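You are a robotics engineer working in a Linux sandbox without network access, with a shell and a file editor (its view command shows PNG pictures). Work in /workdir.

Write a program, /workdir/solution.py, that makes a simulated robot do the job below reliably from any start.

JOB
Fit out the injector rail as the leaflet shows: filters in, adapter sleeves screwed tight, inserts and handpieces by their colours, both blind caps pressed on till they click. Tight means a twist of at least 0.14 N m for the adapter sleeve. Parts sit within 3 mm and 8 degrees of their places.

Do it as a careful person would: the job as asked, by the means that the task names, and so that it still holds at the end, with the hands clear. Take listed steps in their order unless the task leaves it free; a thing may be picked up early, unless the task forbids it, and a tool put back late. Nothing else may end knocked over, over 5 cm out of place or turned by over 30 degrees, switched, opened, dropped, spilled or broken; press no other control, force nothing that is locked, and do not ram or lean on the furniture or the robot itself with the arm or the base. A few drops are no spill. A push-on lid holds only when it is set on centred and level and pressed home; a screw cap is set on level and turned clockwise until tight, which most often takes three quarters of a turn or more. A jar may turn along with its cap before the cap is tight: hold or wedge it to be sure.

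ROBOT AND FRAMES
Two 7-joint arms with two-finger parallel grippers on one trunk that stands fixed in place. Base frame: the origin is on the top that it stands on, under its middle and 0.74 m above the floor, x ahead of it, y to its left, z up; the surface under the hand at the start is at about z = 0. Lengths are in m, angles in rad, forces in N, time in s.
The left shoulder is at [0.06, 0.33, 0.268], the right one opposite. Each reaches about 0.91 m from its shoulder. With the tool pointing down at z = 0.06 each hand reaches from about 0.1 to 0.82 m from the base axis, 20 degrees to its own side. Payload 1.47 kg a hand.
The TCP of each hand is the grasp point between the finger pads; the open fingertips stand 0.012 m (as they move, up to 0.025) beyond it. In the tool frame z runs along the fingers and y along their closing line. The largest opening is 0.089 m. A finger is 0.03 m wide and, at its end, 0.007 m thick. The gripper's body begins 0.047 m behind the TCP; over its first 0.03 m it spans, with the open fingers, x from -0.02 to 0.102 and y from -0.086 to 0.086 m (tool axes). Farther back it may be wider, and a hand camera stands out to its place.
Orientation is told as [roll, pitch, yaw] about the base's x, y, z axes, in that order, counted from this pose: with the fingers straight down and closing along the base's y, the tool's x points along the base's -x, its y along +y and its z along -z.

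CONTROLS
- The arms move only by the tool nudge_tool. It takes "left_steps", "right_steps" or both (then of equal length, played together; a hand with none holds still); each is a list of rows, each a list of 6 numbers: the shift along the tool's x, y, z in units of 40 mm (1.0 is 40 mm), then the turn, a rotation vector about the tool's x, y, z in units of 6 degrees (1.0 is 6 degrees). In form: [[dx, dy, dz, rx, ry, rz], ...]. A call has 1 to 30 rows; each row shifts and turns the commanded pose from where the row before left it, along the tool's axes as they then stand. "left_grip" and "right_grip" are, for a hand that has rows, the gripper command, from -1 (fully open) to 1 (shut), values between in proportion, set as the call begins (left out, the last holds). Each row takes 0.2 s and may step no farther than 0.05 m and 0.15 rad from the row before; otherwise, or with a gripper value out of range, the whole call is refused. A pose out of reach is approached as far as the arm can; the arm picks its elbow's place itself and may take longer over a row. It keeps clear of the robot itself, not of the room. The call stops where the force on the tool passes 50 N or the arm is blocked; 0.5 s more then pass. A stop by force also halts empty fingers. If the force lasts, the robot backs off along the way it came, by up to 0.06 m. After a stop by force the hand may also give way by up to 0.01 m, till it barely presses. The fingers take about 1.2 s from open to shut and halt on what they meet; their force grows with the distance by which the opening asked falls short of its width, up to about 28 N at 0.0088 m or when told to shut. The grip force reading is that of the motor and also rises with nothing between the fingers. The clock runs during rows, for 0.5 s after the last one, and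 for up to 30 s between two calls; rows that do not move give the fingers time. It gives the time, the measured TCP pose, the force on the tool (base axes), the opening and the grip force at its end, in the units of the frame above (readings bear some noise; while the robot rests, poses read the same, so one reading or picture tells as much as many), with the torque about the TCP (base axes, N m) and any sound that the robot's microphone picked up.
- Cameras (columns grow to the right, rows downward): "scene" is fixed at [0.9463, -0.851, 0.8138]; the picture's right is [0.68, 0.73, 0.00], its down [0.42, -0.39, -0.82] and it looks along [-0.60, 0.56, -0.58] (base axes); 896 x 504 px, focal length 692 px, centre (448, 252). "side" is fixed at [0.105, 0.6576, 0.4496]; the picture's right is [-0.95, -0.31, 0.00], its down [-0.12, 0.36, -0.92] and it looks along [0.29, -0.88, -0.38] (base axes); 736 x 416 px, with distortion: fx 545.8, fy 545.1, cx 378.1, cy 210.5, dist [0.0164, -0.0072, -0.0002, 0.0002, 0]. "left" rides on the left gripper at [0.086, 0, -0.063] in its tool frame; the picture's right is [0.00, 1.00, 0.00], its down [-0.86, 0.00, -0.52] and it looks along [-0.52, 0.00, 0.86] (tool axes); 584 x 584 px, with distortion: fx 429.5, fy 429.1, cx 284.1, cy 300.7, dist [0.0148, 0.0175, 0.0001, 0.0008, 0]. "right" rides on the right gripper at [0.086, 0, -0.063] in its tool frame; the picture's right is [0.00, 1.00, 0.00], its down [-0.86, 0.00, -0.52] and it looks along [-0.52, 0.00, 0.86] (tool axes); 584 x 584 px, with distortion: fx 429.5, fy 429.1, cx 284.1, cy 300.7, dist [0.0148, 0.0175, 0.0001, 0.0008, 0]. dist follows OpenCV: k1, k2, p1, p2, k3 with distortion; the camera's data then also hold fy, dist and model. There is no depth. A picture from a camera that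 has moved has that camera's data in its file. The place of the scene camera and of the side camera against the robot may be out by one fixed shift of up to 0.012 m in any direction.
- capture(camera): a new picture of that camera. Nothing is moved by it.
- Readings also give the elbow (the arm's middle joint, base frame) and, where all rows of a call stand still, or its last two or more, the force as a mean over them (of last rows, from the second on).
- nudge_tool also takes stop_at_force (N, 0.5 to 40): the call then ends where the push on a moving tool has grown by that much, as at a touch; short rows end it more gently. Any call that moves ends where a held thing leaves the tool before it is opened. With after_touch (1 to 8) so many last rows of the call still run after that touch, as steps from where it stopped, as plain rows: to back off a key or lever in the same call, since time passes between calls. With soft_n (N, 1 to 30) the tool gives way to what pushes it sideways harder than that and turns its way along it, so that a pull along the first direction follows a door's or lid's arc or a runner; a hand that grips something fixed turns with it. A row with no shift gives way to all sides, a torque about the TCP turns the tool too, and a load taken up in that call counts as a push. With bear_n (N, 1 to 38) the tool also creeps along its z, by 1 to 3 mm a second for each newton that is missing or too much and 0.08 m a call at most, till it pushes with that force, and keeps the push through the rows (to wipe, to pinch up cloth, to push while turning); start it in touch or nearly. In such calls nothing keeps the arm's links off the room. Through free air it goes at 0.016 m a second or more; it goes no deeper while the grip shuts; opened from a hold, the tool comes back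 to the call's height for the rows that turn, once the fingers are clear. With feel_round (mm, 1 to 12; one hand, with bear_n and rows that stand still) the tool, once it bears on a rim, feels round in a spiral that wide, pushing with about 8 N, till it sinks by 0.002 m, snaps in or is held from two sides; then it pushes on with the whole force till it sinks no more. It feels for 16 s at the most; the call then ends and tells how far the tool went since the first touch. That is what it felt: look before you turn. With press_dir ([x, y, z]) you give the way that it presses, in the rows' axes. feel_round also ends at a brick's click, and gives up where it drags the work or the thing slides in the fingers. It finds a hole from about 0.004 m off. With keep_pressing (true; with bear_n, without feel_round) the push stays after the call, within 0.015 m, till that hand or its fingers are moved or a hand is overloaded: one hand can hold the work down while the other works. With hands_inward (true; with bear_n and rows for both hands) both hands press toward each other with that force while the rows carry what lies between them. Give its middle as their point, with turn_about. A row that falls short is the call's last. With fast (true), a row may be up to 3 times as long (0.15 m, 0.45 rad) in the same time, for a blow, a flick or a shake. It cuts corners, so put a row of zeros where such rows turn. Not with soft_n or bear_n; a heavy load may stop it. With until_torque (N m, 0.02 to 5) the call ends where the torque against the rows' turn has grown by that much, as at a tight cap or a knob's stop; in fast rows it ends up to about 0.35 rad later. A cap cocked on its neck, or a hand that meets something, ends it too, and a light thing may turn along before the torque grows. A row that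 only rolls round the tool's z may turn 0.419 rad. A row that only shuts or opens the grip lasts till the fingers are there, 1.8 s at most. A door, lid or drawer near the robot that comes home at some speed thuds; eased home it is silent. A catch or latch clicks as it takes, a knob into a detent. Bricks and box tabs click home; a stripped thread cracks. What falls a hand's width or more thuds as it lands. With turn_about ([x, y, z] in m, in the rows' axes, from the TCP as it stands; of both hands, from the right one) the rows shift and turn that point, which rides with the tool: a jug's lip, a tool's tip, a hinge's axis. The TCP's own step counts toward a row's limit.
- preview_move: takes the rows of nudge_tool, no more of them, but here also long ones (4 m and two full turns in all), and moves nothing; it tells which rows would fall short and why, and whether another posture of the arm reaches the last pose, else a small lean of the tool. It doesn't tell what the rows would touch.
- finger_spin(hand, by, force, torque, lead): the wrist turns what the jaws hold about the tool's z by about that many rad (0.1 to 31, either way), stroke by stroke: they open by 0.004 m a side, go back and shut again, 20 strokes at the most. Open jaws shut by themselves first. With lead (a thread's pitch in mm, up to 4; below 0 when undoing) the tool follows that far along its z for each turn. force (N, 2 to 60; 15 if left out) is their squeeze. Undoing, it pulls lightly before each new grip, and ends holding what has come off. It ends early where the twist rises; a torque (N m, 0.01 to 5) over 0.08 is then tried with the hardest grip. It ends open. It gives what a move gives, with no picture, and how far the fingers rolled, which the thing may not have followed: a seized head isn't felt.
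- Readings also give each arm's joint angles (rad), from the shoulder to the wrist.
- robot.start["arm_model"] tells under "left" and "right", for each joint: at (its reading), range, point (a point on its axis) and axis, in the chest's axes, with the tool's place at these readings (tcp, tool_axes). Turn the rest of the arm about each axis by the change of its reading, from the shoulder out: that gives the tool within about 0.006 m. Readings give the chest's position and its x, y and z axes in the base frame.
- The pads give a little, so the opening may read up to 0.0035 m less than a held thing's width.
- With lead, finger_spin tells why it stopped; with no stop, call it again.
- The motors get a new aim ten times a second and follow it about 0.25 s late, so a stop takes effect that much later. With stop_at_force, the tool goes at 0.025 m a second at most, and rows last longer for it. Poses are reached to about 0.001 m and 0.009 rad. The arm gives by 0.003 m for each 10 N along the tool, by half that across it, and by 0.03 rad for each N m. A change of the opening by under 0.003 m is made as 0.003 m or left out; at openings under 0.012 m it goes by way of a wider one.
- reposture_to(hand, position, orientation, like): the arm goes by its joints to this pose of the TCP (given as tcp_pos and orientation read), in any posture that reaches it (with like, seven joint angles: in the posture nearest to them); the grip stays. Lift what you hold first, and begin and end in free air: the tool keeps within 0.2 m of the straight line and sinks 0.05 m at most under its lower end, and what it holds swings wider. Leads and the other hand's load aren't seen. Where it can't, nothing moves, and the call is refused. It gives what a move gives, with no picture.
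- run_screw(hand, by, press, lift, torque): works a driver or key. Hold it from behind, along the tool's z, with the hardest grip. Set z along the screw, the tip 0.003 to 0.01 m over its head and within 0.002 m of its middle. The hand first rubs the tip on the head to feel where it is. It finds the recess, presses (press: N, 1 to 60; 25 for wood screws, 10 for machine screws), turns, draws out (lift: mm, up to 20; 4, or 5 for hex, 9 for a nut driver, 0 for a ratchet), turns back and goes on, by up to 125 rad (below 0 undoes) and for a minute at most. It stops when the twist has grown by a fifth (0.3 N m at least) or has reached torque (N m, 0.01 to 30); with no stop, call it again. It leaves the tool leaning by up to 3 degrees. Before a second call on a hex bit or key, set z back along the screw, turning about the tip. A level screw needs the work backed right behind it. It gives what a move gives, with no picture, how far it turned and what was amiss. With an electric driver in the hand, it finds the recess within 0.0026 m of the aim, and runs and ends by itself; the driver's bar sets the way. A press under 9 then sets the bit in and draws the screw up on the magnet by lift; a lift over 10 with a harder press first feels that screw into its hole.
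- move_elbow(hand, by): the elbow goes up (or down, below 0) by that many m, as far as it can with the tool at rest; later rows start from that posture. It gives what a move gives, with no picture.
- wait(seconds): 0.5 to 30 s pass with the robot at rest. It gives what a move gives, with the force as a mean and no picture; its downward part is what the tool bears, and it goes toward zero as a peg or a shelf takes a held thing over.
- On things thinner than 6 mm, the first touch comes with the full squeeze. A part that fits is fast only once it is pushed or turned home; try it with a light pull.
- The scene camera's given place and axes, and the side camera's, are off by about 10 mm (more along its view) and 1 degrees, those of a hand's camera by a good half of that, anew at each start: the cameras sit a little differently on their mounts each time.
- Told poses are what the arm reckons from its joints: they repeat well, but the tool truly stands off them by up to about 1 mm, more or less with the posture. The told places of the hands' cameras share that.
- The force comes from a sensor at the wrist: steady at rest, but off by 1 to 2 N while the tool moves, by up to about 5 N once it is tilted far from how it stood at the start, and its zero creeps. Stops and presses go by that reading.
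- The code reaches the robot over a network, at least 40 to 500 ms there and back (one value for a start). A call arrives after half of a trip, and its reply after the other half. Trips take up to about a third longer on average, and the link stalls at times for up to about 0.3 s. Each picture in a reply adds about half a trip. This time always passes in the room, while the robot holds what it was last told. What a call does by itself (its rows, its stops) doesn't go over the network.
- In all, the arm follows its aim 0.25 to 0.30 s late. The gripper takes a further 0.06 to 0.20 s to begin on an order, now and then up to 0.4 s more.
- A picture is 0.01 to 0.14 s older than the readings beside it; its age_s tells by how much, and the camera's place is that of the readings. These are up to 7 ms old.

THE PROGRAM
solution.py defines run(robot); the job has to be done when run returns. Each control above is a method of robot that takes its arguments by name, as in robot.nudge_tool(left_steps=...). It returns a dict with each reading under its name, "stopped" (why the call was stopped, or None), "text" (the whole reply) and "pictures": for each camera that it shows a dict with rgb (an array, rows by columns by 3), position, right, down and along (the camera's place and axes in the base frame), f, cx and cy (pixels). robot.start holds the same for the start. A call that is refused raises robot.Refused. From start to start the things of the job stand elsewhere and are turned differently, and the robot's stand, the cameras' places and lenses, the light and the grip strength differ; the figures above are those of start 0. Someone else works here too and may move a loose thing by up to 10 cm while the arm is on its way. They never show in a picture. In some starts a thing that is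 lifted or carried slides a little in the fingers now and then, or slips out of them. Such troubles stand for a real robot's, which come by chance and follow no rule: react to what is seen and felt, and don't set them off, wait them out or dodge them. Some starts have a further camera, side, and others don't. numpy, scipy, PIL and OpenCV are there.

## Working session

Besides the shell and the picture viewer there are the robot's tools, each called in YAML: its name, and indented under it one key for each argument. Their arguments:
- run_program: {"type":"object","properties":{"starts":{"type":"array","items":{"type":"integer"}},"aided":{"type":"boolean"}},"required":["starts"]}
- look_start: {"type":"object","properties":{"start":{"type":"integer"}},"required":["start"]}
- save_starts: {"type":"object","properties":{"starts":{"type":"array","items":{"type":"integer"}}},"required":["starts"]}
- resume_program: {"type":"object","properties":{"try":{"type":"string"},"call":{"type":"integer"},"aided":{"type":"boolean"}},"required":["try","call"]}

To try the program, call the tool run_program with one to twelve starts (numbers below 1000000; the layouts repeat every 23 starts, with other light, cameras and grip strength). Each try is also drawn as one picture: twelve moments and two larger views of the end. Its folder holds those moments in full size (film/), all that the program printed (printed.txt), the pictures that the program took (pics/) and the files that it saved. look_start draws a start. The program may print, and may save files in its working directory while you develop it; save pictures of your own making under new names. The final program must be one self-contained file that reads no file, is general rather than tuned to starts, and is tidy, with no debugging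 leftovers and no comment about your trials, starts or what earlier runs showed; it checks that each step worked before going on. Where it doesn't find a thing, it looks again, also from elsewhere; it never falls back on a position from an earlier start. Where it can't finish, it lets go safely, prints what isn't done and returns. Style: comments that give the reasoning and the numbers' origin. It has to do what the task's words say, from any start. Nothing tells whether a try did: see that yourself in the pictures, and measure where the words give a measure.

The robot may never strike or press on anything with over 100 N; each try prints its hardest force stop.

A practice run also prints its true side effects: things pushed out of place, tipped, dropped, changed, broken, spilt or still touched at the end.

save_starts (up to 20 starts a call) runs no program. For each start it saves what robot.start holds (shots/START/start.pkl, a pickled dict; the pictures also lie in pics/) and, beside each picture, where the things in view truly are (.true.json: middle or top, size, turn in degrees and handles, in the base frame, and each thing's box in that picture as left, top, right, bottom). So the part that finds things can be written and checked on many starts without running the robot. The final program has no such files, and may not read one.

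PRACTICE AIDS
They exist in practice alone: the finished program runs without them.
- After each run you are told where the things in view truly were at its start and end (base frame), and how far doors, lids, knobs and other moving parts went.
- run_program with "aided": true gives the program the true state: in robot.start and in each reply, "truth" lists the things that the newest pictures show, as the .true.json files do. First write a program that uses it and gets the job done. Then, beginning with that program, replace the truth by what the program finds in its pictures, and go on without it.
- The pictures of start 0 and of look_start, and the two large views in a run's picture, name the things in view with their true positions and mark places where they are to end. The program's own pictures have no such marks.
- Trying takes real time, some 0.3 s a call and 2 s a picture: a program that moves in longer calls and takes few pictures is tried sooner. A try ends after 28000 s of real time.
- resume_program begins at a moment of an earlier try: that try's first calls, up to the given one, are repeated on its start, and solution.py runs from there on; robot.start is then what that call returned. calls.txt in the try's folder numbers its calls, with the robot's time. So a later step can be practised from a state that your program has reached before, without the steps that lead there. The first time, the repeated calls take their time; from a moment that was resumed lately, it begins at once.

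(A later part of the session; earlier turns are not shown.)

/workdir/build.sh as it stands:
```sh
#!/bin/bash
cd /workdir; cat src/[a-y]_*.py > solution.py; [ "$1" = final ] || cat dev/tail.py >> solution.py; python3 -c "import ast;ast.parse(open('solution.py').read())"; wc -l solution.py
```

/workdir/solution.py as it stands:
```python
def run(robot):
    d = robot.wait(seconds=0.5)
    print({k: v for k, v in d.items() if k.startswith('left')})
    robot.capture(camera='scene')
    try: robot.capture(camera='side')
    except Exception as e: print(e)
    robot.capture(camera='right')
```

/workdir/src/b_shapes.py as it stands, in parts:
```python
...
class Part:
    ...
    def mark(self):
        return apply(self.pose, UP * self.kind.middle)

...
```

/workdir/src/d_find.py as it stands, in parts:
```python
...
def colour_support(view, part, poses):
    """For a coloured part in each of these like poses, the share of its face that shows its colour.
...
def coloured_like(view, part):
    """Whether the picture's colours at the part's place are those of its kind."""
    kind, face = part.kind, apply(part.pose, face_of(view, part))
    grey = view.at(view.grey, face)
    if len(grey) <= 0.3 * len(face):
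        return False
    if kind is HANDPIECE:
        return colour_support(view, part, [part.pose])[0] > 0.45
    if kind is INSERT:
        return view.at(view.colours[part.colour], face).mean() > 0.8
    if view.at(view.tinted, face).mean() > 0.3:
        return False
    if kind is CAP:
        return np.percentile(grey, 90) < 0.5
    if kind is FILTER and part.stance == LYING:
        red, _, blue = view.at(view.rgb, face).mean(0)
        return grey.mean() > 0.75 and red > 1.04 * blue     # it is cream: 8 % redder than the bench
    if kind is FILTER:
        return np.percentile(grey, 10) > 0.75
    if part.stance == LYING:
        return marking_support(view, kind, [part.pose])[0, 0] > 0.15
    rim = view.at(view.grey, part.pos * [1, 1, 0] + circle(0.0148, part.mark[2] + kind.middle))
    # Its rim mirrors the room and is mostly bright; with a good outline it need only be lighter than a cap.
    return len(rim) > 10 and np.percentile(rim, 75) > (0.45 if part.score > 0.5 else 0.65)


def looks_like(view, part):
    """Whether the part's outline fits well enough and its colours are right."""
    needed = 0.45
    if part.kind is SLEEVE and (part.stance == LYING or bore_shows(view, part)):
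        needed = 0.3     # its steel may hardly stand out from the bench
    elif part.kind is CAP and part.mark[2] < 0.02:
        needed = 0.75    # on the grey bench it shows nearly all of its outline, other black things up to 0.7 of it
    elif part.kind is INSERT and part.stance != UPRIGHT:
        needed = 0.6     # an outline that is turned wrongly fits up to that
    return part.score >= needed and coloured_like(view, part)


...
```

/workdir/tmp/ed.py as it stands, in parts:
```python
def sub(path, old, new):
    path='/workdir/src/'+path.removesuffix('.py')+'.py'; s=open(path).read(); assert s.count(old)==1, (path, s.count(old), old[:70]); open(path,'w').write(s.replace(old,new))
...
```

```bash
cd /workdir; cat src/i_job.py
```

```text
# ---------------------------------------------------------------------------------------------
# The job
# ---------------------------------------------------------------------------------------------

class Job:
    def __init__(self, robot):
        self.arms = [Arm(robot, "left"), Arm(robot, "right")]
        self.arm = None         # the arm that is at work; the other one is parked
        self.bench = Bench(self.arms)
        self.planner = None
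        self.colours = None     # of the four middle ports
        self.lookouts = []      # the spots over which a search is still to look
        self.doubted = []       # where a part seemed to be, and could not be seen or taken from close by
        self.steps = []         # (kind, colour, port), in the leaflet's order
        self.done = {}          # for each step that is done, its part

    def bring(self, arm, pose):
        """Takes an empty hand to a pose high above the bench."""
        if self.arm not in (None, arm):
            self.arm.park()
        self.arm = arm
        arm.rise()
        arm.reposture(pose)

    # ---- Looking round ----

    def look_from(self, spot, pitch, yaw=None):
        """A picture from 0.42 above this spot, by the arm and the turn of the wrist that come easiest; or None."""
        options = []
        poses = [tool_pose([*spot[:2], 0.42], turn, pitch) @ frame(-CAMERA[:3, 3]) for turn in YAWS]
        points = np.array([apply(pose, hand_points(WIDEST)) for pose in poses])
        free = clearance(points, self.bench.robot + self.bench.boards) > 0.03
        for arm in self.arms:
            leeway = np.where(free, arm.leeway(poses), -1)
            costs = 0.6 * (arm is not self.arm) + 2 * (apart(spot, arm.base * [1, -1, 1]) < 0.3) - np.minimum(leeway, 0.6)
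            costs += 0 if yaw is None else abs((YAWS - yaw + np.pi) % (2 * np.pi) - np.pi)
            options += [(cost, arm, pose) for cost, pose, left in zip(costs, poses, leeway) if left > 0.1]
        for _, arm, pose in sorted(options, key=lambda option: option[0])[:12:4]:
            try:
                self.bring(arm, pose)
            except Setback:
                continue
            if arm.width < 0.08:
                arm.open_to(WIDEST)
            return arm.look()
        return None

    def calibrate(self, arm, rail):
        """Four pictures from over the rail's middle, each at another opening and a quarter turn on."""
        middle, views = rail[:3, 3], []
        azimuth, _ = arm.bearing(rail)
        self.bring(arm, tool_pose(middle + UP * TRAVEL, azimuth + np.pi / 4))
        for quarter, width in enumerate((WIDEST, 0.065, 0.045, 0.03)):
            arm.open_to(width)
            arm.reposture(tool_pose(middle + UP * 0.19, azimuth + np.pi / 4 + quarter * np.pi / 2))
            views.append(arm.look())
        arm.mount, rail = mount_and_rail(views, mount_from_fingers(views), rail)
        for view in views:
            view.set_mount(arm.mount)
        return rail, views

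    def survey_rail(self):
        """Finds the rail, calibrates both cameras over it and reads its labels."""
        for spot in grid([0.26, 0.4, 0.15], [-0.2, 0.0, -0.1, 0.1, -0.3, 0.25]):
            view = self.look_from(spot, 0.35, np.pi / 2)
            rail = view and find_rail(view)
            if rail is None:
                continue
            try:
                rails, views = {}, []
                for arm in sorted(self.arms, key=lambda arm: arm is not self.arm):
                    rails[arm], seen = self.calibrate(arm, rail)
                    rail, views = rails[arm], views + seen
            except Setback:
                continue
            for side in (np.eye(4), frame(turn=UP * np.pi)):
                self.colours = read_labels(views, rail @ side)
                if self.colours:
                    self.bench.rail = rail @ side
                    self.bench.ports = {arm: apply(rails[arm] @ side, PORTS) for arm in self.arms}
                    return
        raise Setback("the rail with its four coloured labels was not found")

    def survey_parts(self):
        """Slanting pictures along the rail show the parts, the handpieces' bands and the leaflet behind them."""
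        bench, rail = self.bench, self.bench.rail
        stations = np.linspace(-0.3, 0.3, 5) * np.sign((rail[:3, 3] - self.arm.base) @ rail[:3, 1])
        views = [self.look_from(apply(rail, [-0.1, y, 0]), 0.17, yaw_of(rail)) for y in stations]
        views = [view for view in views if view]
        leaflet = find_leaflet(views)
        if leaflet:
            bench.boards = [block(leaflet[0] @ frame([0.049, 0, 0]), 0.05, leaflet[1], -0.01, 0.31)]
        for view in views:
            bench.note(view)
        bench.add_holders()

    def begin_search(self, near):
        spots = apply(self.bench.rail, grid([-0.3, -0.08, 0.12], [-0.48, -0.26, 0, 0.26, 0.48], [0]))
        self.lookouts = [near] + sorted(spots, key=lambda spot: apart(spot, near))

    def search(self, kind, colour):
        """The waiting parts of this sort. While fewer are known than needed, it looks from more and more places."""
        bench = self.bench
        needed = (sum(step[:2] == (kind, colour) for step in self.steps)
                  - sum((part.kind, part.colour) == (kind, colour) for part in bench.fitted))
        while True:
            parts = bench.waiting(kind, colour)
            sure = [part for part in parts if all(apart(part.mark, place) > 0.015 for place in self.doubted)]
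            if len(sure) >= needed or not self.lookouts:
                return sure or parts
            bench.fallen.add(kind)
            view = self.look_from(self.lookouts.pop(0), 0.4, yaw_of(bench.rail))
            if view:
                bench.note(view, kind, colour)

    def sits(self, kind, colour, port, proud=0.0):
        """Whether such a part sits on the port or so much above, as seen from where the hand is or from either side."""
        bench = self.bench
        for y in (None, -0.08, 0.08):
            spot = None if y is None else apply(bench.rail, PORTS[port] + [-0.15, y, 0])
            view = self.arm.look() if y is None else self.look_from(spot, 0.2, yaw_of(bench.rail))
            target = bench.seated(self.arm, kind, colour, port)
            seen = view and locate(bench.screened(view, bench.on_port(port)), target.at(raised(target.pose, proud)), 0.004)
            # A handpiece leans in the play of its insert, which shifts its band by up to 0.002.
            if seen and apart(seen.pos, target.pos) < 0.0025 + 0.002 * (kind is HANDPIECE) + proud / 2:
                return True
        return False

    # ---- Moving one part ----

    def look_closely(self, move):
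        """Corrects the move by a close picture of its part."""
        part, bench = move.part, self.bench
        view = bench.screened(move.arm.look(), bench.itself(part))
        # From afar, a fallen sleeve is known to 0.012 and other parts to 0.005.
        seen = either_way_up(view, part, 0.014) if part.kind in bench.fallen else locate(view, part, 0.008)
        bench.loose.remove(part)
        if seen is None:
            self.begin_search(part.mark)
            self.doubted.append(part.mark)
            raise Setback("it is not where it was")
        move.part = seen
        bench.loose.append(seen)
        if norm(turn_between(part.pose, seen.pose)) > 0.7 or not self.planner.can_take(move):
            raise Upset("it does not lie as it seemed to from afar")

    def take(self, move):
        """Looks at the part from above and from close by, and shuts the fingers on it; gives the way on."""
        arm, kind, bench = move.arm, move.part.kind, self.bench
        out, top = way_out(move.part, move.grip)
        self.bring(arm, top)
        bench.note(arm.look())
        if move.part not in bench.loose or not self.planner.can_take(move):
            raise Upset("things have been moved")
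        way = next((way for way in islice(self.planner.routes(move), 6) if arm.can([out, move.grip, *way, move.goal])), None)
        if way is None:
            raise Setback(f"the {arm.side} arm can't reach all of the way")
        arm.open_to(move.opening)
        before = standoff(move.part, move.grip)
        try:
            arm.go(out, before)
            self.look_closely(move)
        except Setback:
            arm.move(out)
            raise
        try:
            if arm.feel(backed(move.grip, 0.02), move.grip) and norm((arm.pose - move.grip)[:3, 3]) > 0.003:
                raise Setback("the fingers met something on the way down")
            move.held = inv(arm.pose) @ move.part.pose
            move.held[1, 3] -= apply(move.held, UP * kind.middle)[1]    # the pads centre it
            arm.open_to(move.hold)
            # The pads give by up to 3.5 mm, the handpieces taper, and rubber gives by more than is asked at times.
            if not (arm.holding and -0.006 - kind.squash < arm.width - move.width < 0.002):
                raise Setback("the fingers did not close on it")
        except Setback:
            arm.open_to(move.opening)
            arm.move(backed(move.grip, 0.02), before, out)
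            raise
        bench.loose.remove(move.part)
        return [lifted(move.part, arm.aim)] + way[1:]

    def line_up(self, move):
        """Measures the part in the fingers, and its port by what lies right under it."""
        arm, bench, port = move.arm, self.bench, move.port
        view = bench.screened(arm.look(), [] if port is None else bench.on_port(port))
        move.held = inv(view.hand) @ see_held(view, move.part.at(view.hand @ move.held)).pose
        if port is None:
            return
        expected, below = bench.ports[arm][port], bench.on_port(port)
        if not below:
            middle = port_near(view, expected, 0.003)
        else:
            # A filter has play in its port and shows its middle poorly.
            top = bench.seated(arm, below[-1].kind, below[-1].colour, port)
            seen = top.kind is not FILTER and locate(view, top, 0.003)
            middle = seen.pos if seen and apart(seen.pos, expected) < 0.003 else None
        if middle is not None:
            bench.ports[arm][port, :2] = move.target.pose[:2, 3] = middle[:2]

    def set_in(self, move):
        """Lowers the held part until it rests in or on its seat; from the second try on it feels round a rim."""
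        arm, kind = move.arm, move.part.kind
        for attempt in range(4):
            self.line_up(move)
            arm.go(raised(move.goal, move.hover), step=0.015)
            arm.feel(raised(move.goal, -0.004))
            if not arm.holding:
                break
            if attempt > 0 and arm.pose[2, 3] - move.goal[2, 3] > kind.slack:
                arm.press(8, feel_round=4)
            if arm.pose[2, 3] - move.goal[2, 3] < kind.slack:
                return
            arm.go(raised(move.goal, move.hover), step=0.015)
        raise Setback("it does not go in")

    def set_down(self, move):
        """Lowers the held part until it touches the bench."""
        if move.target.stance == UPRIGHT:
            self.line_up(move)
        move.arm.go(raised(move.goal, move.hover), step=0.015)
        move.arm.feel(raised(move.goal, -0.015))

    def let_go(self, move, part):
        """Opens the hand and draws it back from the part, which is left as given."""
        arm = move.arm
        # A slim part that stands free topples at a touch, so the fingers leave it more air.
        arm.open_to(max(move.opening, 0.05 * (part.stance == UPRIGHT and part.pos[2] < 0.002 and bool(part.kind.sunk))))
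        arm.move(standoff(part, arm.aim), step=0.02)
        arm.aim = arm.pose

    def put_back(self, move, way):
        """Back the way it came and down by touch, since it may hang lower than it did."""
        arm = move.arm
        reached = int(np.argmin([norm((pose - arm.pose)[:3, 3]) for pose in way]))
        if reached > 0:
            arm.move(*way[reached:0:-1])
        arm.feel(way[0], move.grip)
        self.let_go(move, move.part)
        arm.move(way_out(move.part, arm.aim)[0])
        self.bench.loose.append(move.part)

    def transfer(self, move):
        """Takes the part and brings it to rest at its target, still held."""
        arm, way = move.arm, self.take(move)
        width = arm.width
        try:
            if not move.hover:
                arm.feel(move.goal, force=10)
                return
            arm.go(way[0], step=0.015)
            if arm.width < width - 0.001:
                raise Upset("it slid in the fingers")
            arm.go(*way[1:])
            if not arm.holding:     # the robot notices only when what leaves the fingers was held firmly
                raise Loss()
            if move.port is None:
                self.set_down(move)
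            else:
                self.set_in(move)
        except Setback:
            arm.open_to(move.hold)    # fingers that are following a sliding part get there first
            if arm.holding:
                self.put_back(move, way)
                raise
            self.begin_search(arm.pose[:3, 3])
            arm.open_to(move.opening)
            raise Loss("it slipped out of the fingers") from None

    # ---- Making it fast ----

    def screw(self, move, afresh):
        """Takes the sleeve again, centred on its port, and turns it tight. Its thread takes three turns of 1.5 mm."""
        arm = move.arm
        arm.open_to(move.opening)
        arm.go(grip_pose(SLEEVE, move.target.pos + UP * 0.004, yaw_of(arm.aim)), step=0.015)
        arm.open_to(0)
        if afresh:
            arm.spin(-13.0, -1.5)
            arm.open_to(0)
        arm.press(6)
        tight = any(arm.spin(13.0, 1.5) for _ in range(3))
        self.let_go(move, move.target)
        return tight

    def press_on(self, move, force):
        """Presses on the part's top with the shut fingertips; gives how far that then stands above its place."""
        arm = move.arm
        pose = backed(tool_pose(move.target.pos + UP * move.part.kind.height, yaw_of(arm.aim)), tip_depth(0))
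        arm.open_to(0)
        arm.go(raised(pose, 0.02), step=0.015)
        arm.feel(raised(pose, -0.004))
        if force:
            arm.press(force)
            arm.move(raised(pose, 0.015), step=0.015)
            arm.feel(raised(pose, -0.004))
        gap = arm.pose[2, 3] - pose[2, 3]
        arm.move(raised(pose, 0.05))
        arm.open_to(move.opening)
        return gap

    def fasten(self, move):
        """Makes the part fast and lets go of it; whether it went home."""
        kind = move.part.kind
        if kind in (FILTER, HANDPIECE):
            move.arm.press(5 if kind is FILTER else 12)
            self.let_go(move, move.target)
            return True
        if kind is not SLEEVE and move.arm.holding:
            self.let_go(move, move.target)
        for attempt in range(3):
            try:
                tight = kind is not SLEEVE or self.screw(move, afresh=attempt > 0)
                # A cap snaps on under 35 N at the most. One that has not stands over 4 mm high, as does a cocked sleeve.
                if self.press_on(move, {SLEEVE: 0, CAP: 38, INSERT: 15}[kind]) < 0.003 and tight:
                    return True
            except Setback as setback:
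                print(f"{move.part}: {setback}")
                self.let_go(move, move.target)
        return False

    # ---- The steps ----

    def see_heading(self, part):
        """Finds which way a handpiece faces that has been stood on the bench, from straight above."""
        if self.look_from(part.pos, 0.4):
            low = raised(self.arm.aim, -0.13)
            if np.isfinite(self.planner.costs(self.arm, [[self.arm.aim, low]], WIDEST, [])[0]):
                self.arm.move(low)
            part.pose = seen_from_above(self.arm.look(), part)

    def fell_into_place(self, move):
        """Whether a part that has left the fingers is on its port all the same; if so, the hand comes back over it."""
        kind = move.part.kind
        if move.port is None or not self.sits(kind, move.part.colour, move.port, kind.slack / 2 * (not kind.sunk)):
            return False
        out, top = way_out(move.target, move.goal)
        self.bring(move.arm, top)
        move.arm.open_to(move.opening)
        move.arm.go(out, standoff(move.target, move.goal))
        return True

    def attempt(self, move):
        """Carries out the move. Gives whether its part went home, or None if it has not come onto the port."""
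        try:
            self.transfer(move)
        except Loss as loss:
            print(f"{move.part}: {loss}")
            self.bench.fallen.add(move.part.kind)
            if not self.fell_into_place(move):
                return None
            return bool(move.part.kind.sunk) or self.fasten(move)    # filters and handpieces fit loosely
        if move.port is not None:
            return self.fasten(move)
        self.let_go(move, move.target)
        self.bench.loose.append(move.target)
        self.planner.detours += move.target.stance == move.part.stance
        return None

    def fit(self, kind, colour, port):
        """Brings a part to the port and makes it fast, with as many moves and new tries as that takes."""
        bench, move = self.bench, None
        self.planner, self.doubted = Planner(self.arms, bench, port), []
        self.begin_search(bench.rail[:3, 3])
        bench.wanted = {step[0] for step in self.steps if step not in self.done}
        bench.loose = [part for part in bench.loose if part.kind in bench.wanted]   # the rest are stale entries
        for _ in range(20):
            parts = self.search(kind, colour)
            for part in parts:
                shifted = move and part is move.target and move.part.stance == UPRIGHT
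                if kind is HANDPIECE and part.stance == UPRIGHT and part.pos[2] < 0.002 and not shifted:
                    self.see_heading(part)
            move = self.planner.next_move(parts, self.arm)
            if move is None:
                if not self.lookouts:
                    return
                self.doubted += [part.mark for part in parts]    # what can't be taken may be a look-alike
                continue
            try:
                home = self.attempt(move)
            except Setback as setback:
                print(f"{move.part}: {setback}")
                if not isinstance(setback, Upset):
                    self.planner.failed.append(move)
                    if sum(failed.part.overlaps(move.part) for failed in self.planner.failed) > 2:
                        self.doubted.append(move.part.mark)
                continue
            if home is not None and self.sits(kind, colour, port):
                bench.fitted.append(bench.seated(self.arm, kind, colour, port))
                if home:
                    self.done[kind, colour, port] = bench.fitted[-1]
                return

    def fit_all(self, kind):
        """All steps with this kind of part, and once more those that failed. Nothing goes on top of a failed step."""
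        for step in 2 * [step for step in self.steps if step[0] is kind]:
            below = [other for other in self.steps[:self.steps.index(step)] if other[2] == step[2]]
            if all(other in self.done for other in below) and len(self.bench.on_port(step[2])) == len(below):
                self.fit(*step)

    def work(self):
        for arm in self.arms[::-1]:
            arm.move(raised(arm.aim, max(0.0, 0.36 - arm.aim[2, 3])))
            arm.park()
        self.survey_rail()
        self.survey_parts()
        middle = list(enumerate(self.colours, start=1))
        self.steps = [(kind, "", port) for kind in (FILTER, SLEEVE) for port, _ in middle] + [(CAP, "", 0), (CAP, "", 5)]
        self.steps += [(kind, colour, port) for kind in (INSERT, HANDPIECE) for port, colour in middle]
        for kind in (FILTER, SLEEVE, CAP, INSERT, HANDPIECE):
            self.fit_all(kind)
        self.finish()

    def finish(self):
        """The handpieces only stand in their inserts, so all of them get a last look from the front."""
        self.look_from(apply(self.bench.rail, [-0.15, 0, 0]), 0.2, yaw_of(self.bench.rail))
        for step in [step for step in self.done if step[0] is HANDPIECE]:
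            if not self.sits(*step):
                self.bench.fitted.remove(self.done.pop(step))
                self.fit(*step)
        for kind, colour, port in self.steps:
            if (kind, colour, port) not in self.done:
                print(f"Not done: the {colour} {kind.name} on port {port + 1}".replace("  ", " "))
        self.arm.park()


def run(robot):
    try:
        Job(robot).work()
    except Setback as setback:
        print(f"Stopped, with empty hands: {setback}")
```

```bash
cd /workdir; cat dev/t58.py; echo ------; cat dev/t59.py; echo -----; cat dev/t51.py; echo ----; cat dev/t28.py; echo ----; cat dev/v3.py; echo; cat dev/dropper.py dev/drop.sh dev/rdrop.sh dev/tail.py; cat tmp/ed.py
```

```text
from t28 import *
r='020_start102'; J,B=bench_of(r)
V,G=runviews(r,lambda l:l['n'] in (248,251,253,255,257,462,465,467))
tiles=[]
for v in V:
    B.screened(v,B.loose); p=Part(HANDPIECE,'green',frame([0.384,-0.058,0]))
    if not v.frames(p.mark): continue
    span=np.linspace(-.004,.004,9)
    seen=fit_part(v,p,lambda x: frame([*x,0])@p.pose,[.01,.01],grid(span,span))
    print(v.n,v.pos,f'{seen.score:.2f}',(seen.pos-p.pos)[:2].round(4),colour_support(v,seen,[seen.pose]),looks_like(v,seen),v.shows(p.mark[None]),len(list(v.blobs(v.colours['green'],0.043,2e-5,3.5e-4))))
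    tiles.append(crop(v,seen,f'{v.n} {seen.score:.2f}',200))
cv2.imwrite('/workdir/tmp/m0.png',np.hstack(tiles))
------
# handpiece colour support / outline score on standing ones (true) and on empty inserts (false)
from t28 import *
import re
for r,n0 in (('020_start102',14),('019_start104',14),('019_start103',14),('018_start114',14)):
    G=load(f'/workdir/runs/{r}/log.pkl'); calls={k:s['call'] for k,s in G['snaps'].items()}
    J,B=bench_of(r,14); V,G=runviews(r,lambda l:l['n']>calls[14] and l['w']>0.03); T=[];F=[]
    for v in V:
        k=max(k for k,c in calls.items() if c<v.n)-14; arm=[a for a in J.arms if a.side==v.l['side']][0]
        if k!=1 or r=='020_start102' and v.n>240: continue
        for port,c in enumerate(['red','blue','green','yellow'],1):
            if port==2: continue
            p=B.seated(arm,HANDPIECE,c,port); B.screened(v,B.on_port(port)); 
            if not v.shows(p.mark[None])[0] or norm(v.pos-p.mark)>0.45: continue
            span=np.linspace(-.004,.004,9)
            s=fit_part(v,p,lambda x: frame([*x,0])@p.pose,[.01,.01],grid(span,span),HANDPIECE.mouth-HANDPIECE.seat)
            ang=np.degrees(np.arctan2(apart(v.pos,p.pos),v.pos[2]-p.mark[2]))
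            (T if port==1 else F).append((round(float(colour_support(v,s,[s.pose])[0]),2),round(s.score,2),int(ang),round(apart(s.pos,p.pos)*1e3)))
    print(r,'T',sorted(T)[:6]); print('   F',len(F),sorted(F)[::-1][:6])
-----
from t28 import *
r=sys.argv[1]; ns=list(map(int,sys.argv[2:]))
J,B=bench_of(r)
V,G=runviews(r,lambda l:l['n'] in ns)
tiles=[]
B.fitted=[p for p in B.fitted if p.kind is not HANDPIECE]
for v in V:
    arm=[a for a in J.arms if a.side==v.l['side']][0]
    for port,c in enumerate(['red','blue','green','yellow'],1):
        p=B.seated(arm,HANDPIECE,c,port); B.screened(v,B.on_port(port))
        span=np.linspace(-.004,.004,9)
        seen=fit_part(v,p,lambda x: frame([*x,0])@p.pose,[.01,.01],grid(span,span),HANDPIECE.mouth-HANDPIECE.seat)
        print(v.n,c,f'{seen.score:.2f}',(seen.pos-p.pos)[:2].round(4),colour_support(v,seen,[seen.pose]),looks_like(v,seen))
        if port==1: tiles.append(crop(v,seen,f'{v.n} {c} {seen.score:.2f}',250))
cv2.imwrite('/workdir/tmp/m0.png',np.hstack(tiles))
----
from v3 import *
import v3
def bench_of(run,n=None):
    G=load(f'/workdir/runs/{run}/log.pkl'); s=int(run.split('start')[1])
    class R: start=load(f'/workdir/shots/{s%23}/start.pkl')
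    J=Job(R); B=J.bench; S=G['snaps'][max(G['snaps']) if n is None else n]; B.rail=G['rail']
    K = {k.name: k for k in (FILTER, SLEEVE, CAP, INSERT, HANDPIECE)}; P = lambda ps: [Part(K[k], c, p, s) for k, c, p, s in ps]
    B.loose, B.fitted, B.holders, B.boards, B.clearings = P(S['loose']), P(S['fitted']), S['holders'], S['boards'], (S['clearings'] if isinstance(S['clearings'],set) else set())
    B.ports = {a: S['ports'][a.side] for a in J.arms}
    for a in J.arms: a.mount=G['mounts'][a.side]
    return J,B
if __name__=='__main__':
    J,B=bench_of('015_start103')
    V,G=runviews('015_start103',lambda l:l['n'] in (140,152))
    for v in V:
        B.screened(v,B.loose); print(v.pos,[round(float(clearance(np.array([v.pos]),[b])),4) for b in B.boards])
        for h in (79,79.5,80,80.3,81):
            p=Part(HANDPIECE,'red',lying_pose(np.array([0.4038,-0.0785,0.0095]),np.radians(h)))
            r=locate(v,p,0.008); print(v.n,h,v.shows(apply(p.pose,part_points(HANDPIECE))).mean(),r and (r.mark,r.score))
----
import sys,glob,json; sys.path.insert(0,'/workdir')
for f in sorted(glob.glob('/workdir/src/[a-y]_*.py')): exec(compile(open(f).read(),f,'exec'))
import pickle,time
from tools_mont import mont
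np.set_printoptions(precision=4, suppress=True, linewidth=170)
def load(p): return pickle.load(open(p,'rb'))
def show(s,pts=(),scale=1,col=(0,0,255),im=None):
    if im is None: im=cv2.resize(np.clip(s.rgb[...,::-1]*150,0,255).astype(np.uint8),None,fx=scale,fy=scale,interpolation=cv2.INTER_CUBIC)
    for p in pts:
        if np.all(np.abs(p)<2000): cv2.circle(im,(int((p[0]+.5)*scale*16-8),int((p[1]+.5)*scale*16-8)),12,col,-1,cv2.LINE_AA,4)
    return im
def crop(v,part,txt='',n=200):
    p,t=part_outline(part.kind,apply(inv(part.pose),v.pos)); u=v.project(apply(part.pose,p)); sc=n/max(np.ptp(u,axis=0).max()*1.8,40)
    im=cv2.getRectSubPix(show(v,u,sc),(n,n),tuple(map(float,(u.min(0)+u.max(0))/2*sc))); cv2.putText(im,txt,(2,12),0,0.4,(0,255,255),1); return im
def views_of(L,side,names=None,mount=CAMERA):
    L=[l for l in L if l['side']==side]; rot=lambda p:Rotation.from_matrix(np.c_[p['right'],p['down'],p['along']]).as_matrix()@CAMERA[:3,:3].T
    off=np.median([rot(l['pic']).T@(l['pic']['position']-l['p']) for l in L],0); out=[]
    for l in L:
        if names and l['name'] not in names: continue
        h=np.eye(4); h[:3,:3]=rot(l['pic']); h[:3,3]=l['pic']['position']-h[:3,:3]@off
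        v=View(l['pic'],h,l['w'],mount); v.l=l; out.append(v)
    return out
def truth(s):
    T={}
    for f in glob.glob(f'/workdir/shots/{s%23}/pics/*.true.json'):
        d=json.load(open(f)); d=d if isinstance(d,list) else d.get('things',d)
        for t in d: T[t['name'],tuple(t['centre'])]=1
    return list(T)
def picfiles(run): return sorted([f[:-4] for f in glob.glob(f'/workdir/runs/{run}/pics/*.png') if not f.split('/')[-1].startswith('000')],key=lambda f:int(f.split('/')[-1].split('_')[0]))[-len(load(f'/workdir/runs/{run}/log.pkl')['views']):]
def pic(f):
    d=json.load(open(f+'.json')); d['rgb']=cv2.imread(f+'.png')[...,::-1]; return d
def runviews(run,pred=lambda l:True,final=False):
    G=load(f'/workdir/runs/{run}/log.pkl'); out=[]
    for l,f in zip(G['views'],picfiles(run)):
        if pred(l):
            v=View(pic(f),l['hand'],l['w'],G['mounts'][l['side']] if final else l['mount']); v.l=l; v.n=l['n']; out.append(v)
    return out,G


# ---- practice only: lets go of parts in mid-carry, to exercise the recovery ----
_go, _attempt, _D = Arm.go, Job.attempt, dict(rng=None, move=None, seen=set())
def _attempt2(self, move):
    if _D['rng'] is None: _D['rng'] = np.random.default_rng([SEED, int(abs(self.arms[0].mount[0, 3]) * 1e7)])
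    key = move.part.kind.name, move.port
    _D['move'] = move if move.port is not None and key not in _D['seen'] else None
    return _attempt(self, move)
def _go2(self, *poses, **options):
    move = _D['move']
    if move and len(poses) > 10:
        _D['move'] = None; _D['seen'].add((move.part.kind.name, move.port))
        if _D['rng'].random() < DROP.get(move.part.kind.name, 0):
            k = int(_D['rng'].integers(1, len(poses) - 3)); _go(self, *poses[:k])
            self.move(*poses[k:k + 3], **{self.side + '_grip': 1 - 2 * (move.width + 0.006) / WIDEST})
            self.nudge([[0.0] * 6] * 3)
            log('DROP', move.part, k, self.pose[:3, 3]); print('DROP', move.part, 'call', self.robot.n)
            raise Setback('dropped')
    _go(self, *poses, **options)
Arm.go, Job.attempt = _go2, _attempt2
#!/bin/bash
# drop.sh SEED 'dict(filter=0.5,...)'
cd /workdir; ./build.sh >/dev/null; echo "SEED, DROP = $1, $2" >> solution.py; cat dev/dropper.py >> solution.py
#!/bin/bash
# rdrop.sh RUN NFITTED SEED 'dict(...)'
cd /workdir; python3 dev/resume.py $1 $2 tmp/body.py; echo "SEED, DROP = $3, $4" >> solution.py; cat dev/dropper.py >> solution.py


# ================= development logging (not part of the final program) =================
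import sys as _sys, pickle as _pickle, time as _time, traceback as _tb
np.set_printoptions(precision=4, suppress=True, linewidth=200)
_run, _LOG = run, []
_out = None
def log(*a): print(*a, file=_out, flush=True)
class _Proxy:
    def __init__(s, r): s._r = r; s.n = 0; s.start = r.start; s.Refused = r.Refused; s.clock = 0
    def __getattr__(s, name):
        f = getattr(s._r, name)
        def call(**k):
            s.n += 1
            who = '/'.join(x.name for x in _tb.extract_stack()[-6:-1] if x.name not in ('nudge', 'move', 'wrapped', 'run', '<module>'))
            try: d = f(**k)
            except s.Refused as e:
                log(s.n, name, who, 'REFUSED', e); raise
            if name == 'capture': s.truth = d.get('truth')
            if name == 'preview_move' and 'fall short' in d['text']: log(s.n, 'preview', d['text'][:400].replace('\n', ' | '))
            if name in ('capture', 'preview_move'): return d
            side = k.get('hand') or ('left' if 'left_steps' in k else 'right')
            opts = {a: (round(b, 2) if isinstance(b, float) else b) for a, b in k.items() if a not in ('hand', 'position', 'orientation', 'like', 'press_dir') and not a.endswith('steps')}
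            s.clock = d['clock']
            log(s.n, f"{d['clock']:.0f}s", side[0], who[-40:], opts or '', np.array(d[side + '_tcp_pos']), 'w', d[side + '_width'], d[side + '_grip_force'], 'F', np.array(d[side + '_contact_force']),
                'q7', round(d[side + '_joint angles'][6], 1), (d.get('stopped') or '')[:150], d.get('heard') or '', *[f'{x}={d[x]}' for x in ('fingers rolled', 'strokes') if x in d])
            return d
        return call
_look = Arm.look
def _look2(self):
    v = _look(self); v.n = self.robot.n
    _LOG.append(dict(n=v.n, truth=self.robot.truth, side=self.side, hand=v.hand, w=v.width, mount=self.mount, aim=self.aim, who=[x.name for x in _tb.extract_stack()[-4:-1]]))
    log(v.n, '  look', self.side[0], 'pose-aim', np.round((self.pose - self.aim)[:3, 3] * 1e3, 1), np.round(turn_between(self.aim, self.pose) * 1e3, 0))
    return v
Arm.look = _look2
def _ypr(p): return f'y{np.degrees(yaw_of(p)):.0f}p{np.degrees(np.arcsin(p[2, 0])):.0f}r{np.degrees(np.arcsin(p[2, 1])):.0f}'
def _fmt(x):
    if isinstance(x, Part): return f'<{x} {x.pos if x.stance == 1 else x.mark} {x.score:.2f}' + (f' {" ~^"[1 - x.stance]}h{np.degrees(x.heading):.0f} t{np.degrees(np.arcsin(np.clip(x.pose[2, 2], -1, 1))):.0f}' if x.kind is HANDPIECE or x.stance != 1 else '') + '>'
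    if isinstance(x, Move): return f'Move({x.arm.side} {_fmt(x.part)} {_ypr(x.grip)} -> {_fmt(x.target)} {_ypr(x.goal)} w {x.width:.3f} hover {x.hover:.3f})'
    if isinstance(x, list) and len(x) > 10 and isinstance(x[0], np.ndarray): return f'way(z {x[3][2, 3]:.3f} mid {x[len(x) // 2][:2, 3]})'
    if isinstance(x, np.ndarray) and x.shape == (4, 4): return f'{x[:3, 3]}r{np.round(cv2.Rodrigues(x[:3, :3].copy())[0].ravel(), 3)}'
    if isinstance(x, (list, tuple)): return '(' + ' '.join(map(_fmt, x)) + ')'
    if isinstance(x, View): return 'view'
    if isinstance(x, Kind): return x.name
    if isinstance(x, Arm): return x.side
    if isinstance(x, float): return f'{x:.4f}'
    return '' if isinstance(x, (Job, Bench, Planner)) else str(x)
def _wrap(owner, name, args=True):
    f = getattr(owner, name, None) if owner else globals().get(name)
    if f is None: return
    def wrapped(*a, **k):
        inner = any(x.name in ('find_parts', 'find_fallen') for x in _tb.extract_stack()[-10:])
        t = _time.process_time()
        try: r = f(*a, **k)
        except Setback as e:
            log('    ', name, 'SETBACK', e); raise
        if not inner: log('    ', name, _fmt(a) if args else '', '->', _fmt(r), f'{_time.process_time() - t:.1f}s')
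        return r
    if owner: setattr(owner, name, wrapped)
    else: globals()[name] = wrapped
for _n in ('find_rail', 'mount_and_rail', 'read_labels', 'find_leaflet'): _wrap(None, _n, False)
for _n in ('locate', 'see_held'): _wrap(None, _n)
for _n in ('fit', 'take', 'set_in', 'screw', 'press_on', 'sits', 'put_back', 'transfer', 'see_heading', 'search', 'fell_into_place'): _wrap(Job, _n, _n in ('fit', 'sits', 'see_heading'))
_wrap(Planner, 'next_move')
_SNAPS = {}
def _snap(J):
    B = J.bench; P = lambda ps: [(p.kind.name, p.colour, p.pose.copy(), p.score) for p in ps]
    return dict(loose=P(B.loose), fitted=P(B.fitted), holders=B.holders, boards=B.boards, clearings=set(B.clearings), ports={a.side: p.copy() for a, p in B.ports.items()})
def _restore(J, S):
    B = J.bench; K = {k.name: k for k in (FILTER, SLEEVE, CAP, INSERT, HANDPIECE)}; P = lambda ps: [Part(K[k], c, p, s) for k, c, p, s in ps]
    B.loose, B.fitted, B.holders, B.boards, B.clearings = P(S['loose']), P(S['fitted']), S['holders'], S['boards'], (S['clearings'] if isinstance(S['clearings'],set) else set())
    B.ports = {a: S['ports'][a.side] for a in J.arms}
_fit = Job.fit
def _fit2(self, *a):
    _SNAPS.setdefault(len(self.bench.fitted), dict(_snap(self), call=self.arms[0].robot.n)); _fit(self, *a)
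Job.fit = _fit2
_note = Bench.note
def _note2(self, view, *sort):
    old = list(self.loose); t = _time.process_time(); _note(self, view, *sort)
    log('     note +', _fmt([p for p in self.loose if p not in old]), '-', _fmt([p for p in old if p not in self.loose]), f'{_time.process_time() - t:.1f}s')
Bench.note = _note2
_init = Job.__init__
def _init2(self, robot):
    global _job
    _init(self, robot); _job = self
Job.__init__ = _init2
def run(robot):
    global _out
    _out = open('out.txt', 'w')
    try: _run(_Proxy(robot))
    except Exception: log(_tb.format_exc()); print(_tb.format_exc()[-600:])
    log('loose', _fmt(_job.bench.loose))
    _pickle.dump(dict(views=_LOG, snaps=_SNAPS, rail=_job.bench.rail, mounts={a.side: a.mount for a in _job.arms}), open('log.pkl', 'wb'))
def sub(path, old, new):
    path='/workdir/src/'+path.removesuffix('.py')+'.py'; s=open(path).read(); assert s.count(old)==1, (path, s.count(old), old[:70]); open(path,'w').write(s.replace(old,new))
def between(path, a, b, new):
    path='/workdir/src/'+path.removesuffix('.py')+'.py'; s=open(path).read(); i=s.index(a); j=s.index(b,i) if b else len(s); open(path,'w').write(s[:i]+new+s[j:])
```

```bash
cd /workdir/tmp; python3 - <<'E'
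from ed import *
sub('d_find',"        return colour_support(view, part, [part.pose])[0] > 0.45\n","        return colour_support(view, part, [part.pose])[0] > 0.28    # at a steep angle, glare washes the band out\n")
sub('d_find',"""    elif part.kind is CAP and part.mark[2] < 0.02:""","""    elif part.kind is HANDPIECE and part.stance == UPRIGHT:
        needed = 0.38    # an empty insert of the same colour shows up to 0.23 of its outline
    elif part.kind is CAP and part.mark[2] < 0.02:""")
E
cd ../dev; python3 t58.py; python3 t59.py
```

```text
248 [0.3308 0.008  0.2369] 0.44 [0.0007 0.0001] [0.4333] True [ True] 2
253 [ 0.3853 -0.06    0.4201] 0.76 [ 0.0004 -0.0002] [0.] False [ True] 2
255 [ 0.3859 -0.1409  0.4199] 0.49 [-0.0003  0.0035] [0.] False [ True] 1
257 [0.386  0.1197 0.4193] 0.65 [0.0003 0.0014] [0.3667] True [ True] 2
462 [ 0.4602 -0.0916  0.2373] 0.49 [ 0.0001 -0.0002] [0.4333] True [ True] 2
467 [ 0.3842 -0.0582  0.4195] 0.54 [ 0.0007 -0.0002] [0.] False [ True] 2
020_start102 T [(0.83, 0.95, 20, 2), (0.87, 0.93, 21, 2), (0.93, 0.91, 25, 3), (0.97, 0.89, 32, 3), (0.97, 0.95, 25, 1), (0.97, 0.98, 32, 3)]
   F 21 [(0.7, 0.23, 42, 3), (0.63, 0.16, 38, 5), (0.6, 0.09, 36, 5), (0.57, 0.1, 34, 6), (0.53, 0.11, 32, 5), (0.5, 0.14, 32, 4)]
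019_start104 T [(0.87, 0.84, 59, 1), (0.9, 0.91, 26, 0), (0.9, 0.95, 23, 1), (0.93, 0.77, 39, 1), (0.97, 0.76, 25, 1), (0.97, 0.82, 41, 1)]
   F 24 [(0.9, 0.93, 23, 2), (0.8, 0.14, 49, 3), (0.8, 0.11, 45, 2), (0.77, 0.2, 58, 7), (0.67, 0.2, 46, 4), (0.53, 0.23, 39, 0)]
019_start103 T [(0.97, 0.95, 33, 0)]
   F 2 [(-0.1, 0.52, 20, 4), (-0.13, 0.52, 27, 4)]
018_start114 T [(0.9, 0.94, 56, 1), (0.93, 0.95, 31, 1), (0.97, 0.9, 34, 1)]
   F 3 [(0.57, 0.09, 33, 5), (0.4, 0.07, 31, 5), (-0.1, 0.52, 23, 5)]
```

```bash
cd /workdir; ./build.sh; cat dev/brief.sh dev/cut.sh dev/touch.py
```

```text
1983 solution.py
#!/bin/bash
# brief.sh run from to [width]: planning-level lines only
awk -v a=$2 -v b=$3 '$1 ~ /^[0-9]+$/ {n=$1} n>=a && n<=b && !(/preview/ && last~/preview/) && (last=$0) && /next_move|SETBACK|DROP|see_heading \(|preview|REFUSED|Traceback|note \+ \(</ {print n, $0}' /workdir/runs/$1/out.txt | grep -v "transfer SETBACK.*\(not where\|does not lie\|can't\)" | sed -E 's/ +/ /g; s/\[ /[/g; s/ \]/]/g; s/next_move.*-> Move/Move/; s/ 0\.00//g; s/([0-9]\.[0-9]{3})[0-9]/\1/g; s/ hover [0-9.]+//' | cut -c1-${4:-200}
#!/bin/bash
# cut.sh run from to : compact view of the log between two call numbers
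awk -v a=$2 -v b=$3 '$1 ~ /^[0-9]+$/ {n=$1} n>=a && n<=b' /workdir/runs/$1/out.txt | sed -E 's/ +/ /g; s/\[ /[/g; s/ \]/]/g; s/r\[[^]]*\]//g; s/(fit|work)\///g; s/stop_at_force/saf/' | cut -c1-${4:-230}
import re,sys,glob
for f in sys.argv[1:]:
    kind=None; out=[]; gz=None
    for l in open(f'/workdir/runs/{f}/out.txt'):
        m=re.search(r'-> Move\(\w+ <(?:\w+ )?(\w+) \[.*?p(-?\d+)r',l)
        if m: kind,p=m[1],int(m[2])
        if 'set_in/feel' in l and kind:
            z=float(re.search(r'\} \[\s*\S+\s+\S+\s+(\S+?)\s*\]',l)[1]); out.append(f'{kind[0]}{z*1e3:.1f}'+(f'/{p}' if p else ''))
    print(f,' '.join(out))
```

run_program:
  starts: [137,108,109,110]

```text
start 137: the program ran to its end; ended at 1386 s after 543 calls; force stops 0; side effects: none; picture: runs/022_start137/film.png
truly, at the start (base frame, m): ceramic filter middle [0.563, 0.287, 0.016], turned -135.0 degrees; red insert middle [0.126, -0.045, 0.013], turned -153.0 degrees; red-banded handpiece middle [0.136, -0.121, 0.063], turned 135.0 degrees; ceramic filter middle [0.532, 0.256, 0.016], turned -135.0 degrees; blue insert middle [0.039, 0.08, 0.013], turned -145.0 degrees; blue-banded handpiece middle [0.063, -0.194, 0.066], turned 135.0 degrees; ceramic filter middle [0.501, 0.225, 0.016], turned -135.0 degrees; green insert middle [0.062, -0.117, 0.013], turned -143.0 degrees; green-banded handpiece middle [0.175, -0.086, 0.066], turned 135.0 degrees; ceramic filter middle [0.47, 0.194, 0.016], turned -135.0 degrees; yellow insert middle [-0.088, 0.01, 0.013], turned -142.0 degrees; yellow-banded handpiece middle [0.1, -0.158, 0.06], turned 135.0 degrees; adapter sleeve middle [0.349, 0.39, 0.022], turned -119.0 degrees; adapter sleeve middle [0.421, 0.403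, 0.022], turned -108.0 degrees; adapter sleeve middle [0.301, 0.321, 0.022], turned -150.0 degrees; adapter sleeve middle [0.406, 0.304, 0.022], turned -134.0 degrees
truly, at the end (base frame, m): ceramic filter middle [0.251, 0.159, 0.046], turned -135.0 degrees; red insert middle [0.294, 0.202, 0.076], turned -153.0 degrees; red-banded handpiece middle [0.292, 0.204, 0.122], turned 135.0 degrees; ceramic filter middle [0.293, 0.201, 0.046], turned -135.0 degrees; blue insert middle [0.251, 0.16, 0.076], turned -166.0 degrees; blue-banded handpiece middle [0.248, 0.162, 0.125], turned 135.0 degrees; ceramic filter middle [0.166, 0.074, 0.046], turned -135.0 degrees; green insert middle [0.209, 0.117, 0.076], turned 57.0 degrees; green-banded handpiece middle [0.209, 0.118, 0.125], turned 135.0 degrees; ceramic filter middle [0.209, 0.116, 0.046], turned -135.0 degrees; yellow insert middle [0.166, 0.075, 0.076], turned 18.0 degrees; yellow-banded handpiece middle [0.163, 0.077, 0.119], turned 135.0 degrees; adapter sleeve middle [0.209, 0.117, 0.056], turned -117.0 degrees; adapter sleeve middle [0.251, 0.159, 0.056], turned -157.0 degrees; adapter sleeve middle [0.166, 0.074, 0.056], turned -163.0 degrees; adapter sleeve middle [0.293, 0.201, 0.056], turned -128.0 degrees
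sleeve: it is not where it was
green insert: the left arm can't get there: it found no way there; nothing moved
green insert: the left arm can't get there: it found no way there; nothing moved
yellow insert: it slipped out of the fingers
red handpiece: the left arm can't reach all of the way
yellow handpiece: the left arm can't get there: it found no way there; nothing moved
yellow handpiece: the left arm can't get there: it found no way there; nothing moved
yellow handpiece: it does not lie as it seemed to from afar
Stopped, with empty hands: the right arm can't get there: it found no way there; nothing moved

start 108: the program ran to its end; ended at 1609 s after 573 calls; force stops 0; side effects: none; picture: runs/022_start108/film.png
truly, at the start (base frame, m): ceramic filter middle [0.395, 0.201, 0.016], turned -90.0 degrees; red insert middle [0.301, -0.4, 0.013], turned -104.0 degrees; red-banded handpiece middle [0.382, -0.389, 0.063], turned -180.0 degrees; ceramic filter middle [0.395, 0.157, 0.016], turned -90.0 degrees; blue insert middle [0.187, -0.403, 0.013], turned -63.0 degrees; blue-banded handpiece middle [0.382, -0.493, 0.066], turned 180.0 degrees; ceramic filter middle [0.395, 0.113, 0.016], turned -90.0 degrees; green insert middle [0.229, -0.327, 0.013], turned -70.0 degrees; green-banded handpiece middle [0.385, -0.337, 0.066], turned -180.0 degrees; ceramic filter middle [0.395, 0.069, 0.016], turned -90.0 degrees; yellow insert middle [0.321, -0.339, 0.013], turned -94.0 degrees; yellow-banded handpiece middle [0.382, -0.441, 0.06], turned -180.0 degrees; adapter sleeve middle [0.363, -0.005, 0.022], turned -84.0 degrees; adapter sleeve middle [0.227, 0.051, 0.022], turned -97.0 degrees; adapter sleeve middle [0.305, 0.106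, 0.022], turned -115.0 degrees; adapter sleeve middle [0.29, 0.199, 0.022], turned -62.0 degrees
truly, at the end (base frame, m): ceramic filter middle [0.265, -0.171, 0.046], turned -90.0 degrees; red insert middle [0.265, -0.05, 0.076], turned 145.0 degrees; red-banded handpiece middle [0.263, -0.053, 0.122], turned -120.0 degrees; ceramic filter middle [0.265, -0.11, 0.046], turned -90.0 degrees; blue insert middle [0.266, -0.11, 0.076], turned -37.0 degrees; blue-banded handpiece middle [0.263, -0.11, 0.125], turned 180.0 degrees; ceramic filter middle [0.265, -0.231, 0.046], turned -90.0 degrees; green insert middle [0.229, -0.327, 0.013], turned -70.0 degrees; green-banded handpiece middle [0.385, -0.337, 0.066], turned -180.0 degrees; ceramic filter middle [0.265, -0.051, 0.046], turned -90.0 degrees; yellow insert middle [0.265, -0.23, 0.076], turned -78.0 degrees; yellow-banded handpiece middle [0.262, -0.231, 0.119], turned -171.0 degrees; adapter sleeve middle [0.265, -0.05, 0.056], turned -77.0 degrees; adapter sleeve middle [0.265, -0.11, 0.056], turned -97.0 degrees; adapter sleeve middle [0.265, -0.17, 0.056], turned -94.0 degrees; adapter sleeve middle [0.265, -0.23, 0.056], turned -55.0 degrees
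cap: it is not where it was
red insert: the left arm can't get there: it found no way there; nothing moved
red insert: the left arm can't get there: it found no way there; nothing moved
yellow insert: the left arm can't reach all of the way
Not done: the green insert on port 4
Not done: the green handpiece on port 4

start 109: the program ran to its end; ended at 1770 s after 683 calls; force stops 0; side effects: none; picture: runs/022_start109/film.png
truly, at the start (base frame, m): ceramic filter middle [0.395, 0.201, 0.016], turned -90.0 degrees; red insert middle [0.193, -0.327, 0.013], turned -60.0 degrees; red-banded handpiece middle [0.382, -0.389, 0.063], turned -180.0 degrees; ceramic filter middle [0.395, 0.157, 0.016], turned -90.0 degrees; blue insert middle [0.193, -0.405, 0.013], turned -94.0 degrees; blue-banded handpiece middle [0.382, -0.493, 0.066], turned 180.0 degrees; ceramic filter middle [0.394, 0.114, 0.016], turned -92.0 degrees; green insert middle [0.301, -0.435, 0.013], turned -115.0 degrees; green-banded handpiece middle [0.385, -0.337, 0.066], turned -180.0 degrees; ceramic filter middle [0.395, 0.069, 0.016], turned -100.0 degrees; yellow insert middle [0.129, -0.474, 0.013], turned -96.0 degrees; yellow-banded handpiece middle [0.382, -0.441, 0.06], turned -180.0 degrees; adapter sleeve middle [0.147, 0.075, 0.022], turned -56.0 degrees; adapter sleeve middle [0.167, 0.148, 0.022], turned -60.0 degrees; adapter sleeve middle [0.244, 0.117, 0.022], turned -65.0 degrees; adapter sleeve middle [0.314, 0.2, 0.022], turned -64.0 degrees
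truly, at the end (base frame, m): ceramic filter middle [0.265, -0.231, 0.046], turned -90.0 degrees; red insert middle [0.265, -0.05, 0.076], turned -60.0 degrees; red-banded handpiece middle [0.262, -0.05, 0.122], turned -180.0 degrees; ceramic filter middle [0.265, -0.111, 0.046], turned -90.0 degrees; blue insert middle [0.265, -0.11, 0.076], turned -74.0 degrees; blue-banded handpiece middle [0.261, -0.11, 0.125], turned 180.0 degrees; ceramic filter middle [0.265, -0.171, 0.046], turned -92.0 degrees; green insert middle [0.265, -0.17, 0.076], turned 96.0 degrees; green-banded handpiece middle [0.264, -0.17, 0.125], turned -128.0 degrees; ceramic filter middle [0.265, -0.051, 0.046], turned -99.0 degrees; yellow insert middle [0.265, -0.23, 0.076], turned 25.0 degrees; yellow-banded handpiece middle [0.263, -0.23, 0.119], turned -180.0 degrees; adapter sleeve middle [0.265, -0.23, 0.056], turned -18.0 degrees; adapter sleeve middle [0.265, -0.17, 0.056], turned -60.0 degrees; adapter sleeve middle [0.265, -0.11, 0.056], turned -65.0 degrees; adapter sleeve middle [0.265, -0.05, 0.056], turned -65.0 degrees
sleeve: it is not where it was
cap: it is not where it was
green handpiece: it is not where it was
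green handpiece: it is not where it was

start 110: the program ran to its end; ended at 1689 s after 657 calls; force stops 0; side effects: none; picture: runs/022_start110/film.png
truly, at the start (base frame, m): ceramic filter middle [0.395, 0.201, 0.016], turned -90.0 degrees; red insert middle [0.232, -0.338, 0.013], turned -83.0 degrees; red-banded handpiece middle [0.382, -0.389, 0.063], turned -180.0 degrees; ceramic filter middle [0.395, 0.157, 0.016], turned -90.0 degrees; blue insert middle [0.185, -0.272, 0.013], turned -62.0 degrees; blue-banded handpiece middle [0.382, -0.493, 0.066], turned -180.0 degrees; ceramic filter middle [0.395, 0.113, 0.016], turned -90.0 degrees; green insert middle [0.313, -0.499, 0.013], turned -119.0 degrees; green-banded handpiece middle [0.385, -0.337, 0.066], turned -180.0 degrees; ceramic filter middle [0.395, 0.069, 0.016], turned -90.0 degrees; yellow insert middle [0.243, -0.456, 0.013], turned -112.0 degrees; yellow-banded handpiece middle [0.382, -0.441, 0.06], turned -180.0 degrees; adapter sleeve middle [0.16, 0.067, 0.022], turned -90.0 degrees; adapter sleeve middle [0.149, 0.129, 0.022], turned -111.0 degrees; adapter sleeve middle [0.339, 0.018, 0.022], turned -56.0 degrees; adapter sleeve middle [0.226, 0.077, 0.022], turned -116.0 degrees
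truly, at the end (base frame, m): ceramic filter middle [0.265, -0.111, 0.046], turned -89.0 degrees; red insert middle [0.265, -0.05, 0.076], turned 157.0 degrees; red-banded handpiece middle [0.262, -0.05, 0.122], turned 180.0 degrees; ceramic filter middle [0.265, -0.23, 0.046], turned -90.0 degrees; blue insert middle [0.266, -0.11, 0.076], turned -44.0 degrees; blue-banded handpiece middle [0.262, -0.11, 0.125], turned -180.0 degrees; ceramic filter middle [0.265, -0.049, 0.046], turned -90.0 degrees; green insert middle [0.265, -0.17, 0.076], turned -77.0 degrees; green-banded handpiece middle [0.264, -0.171, 0.125], turned -180.0 degrees; ceramic filter middle [0.265, -0.17, 0.046], turned -90.0 degrees; yellow insert middle [0.265, -0.23, 0.076], turned -112.0 degrees; yellow-banded handpiece middle [0.262, -0.229, 0.119], turned -180.0 degrees; adapter sleeve middle [0.265, -0.17, 0.056], turned -87.0 degrees; adapter sleeve middle [0.265, -0.23, 0.056], turned -101.0 degrees; adapter sleeve middle [0.265, -0.05, 0.056], turned -49.0 degrees; adapter sleeve middle [0.265, -0.11, 0.056], turned -130.0 degrees
cap: it is not where it was
red insert: it does not lie as it seemed to from afar
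green handpiece: it is not where it was
```

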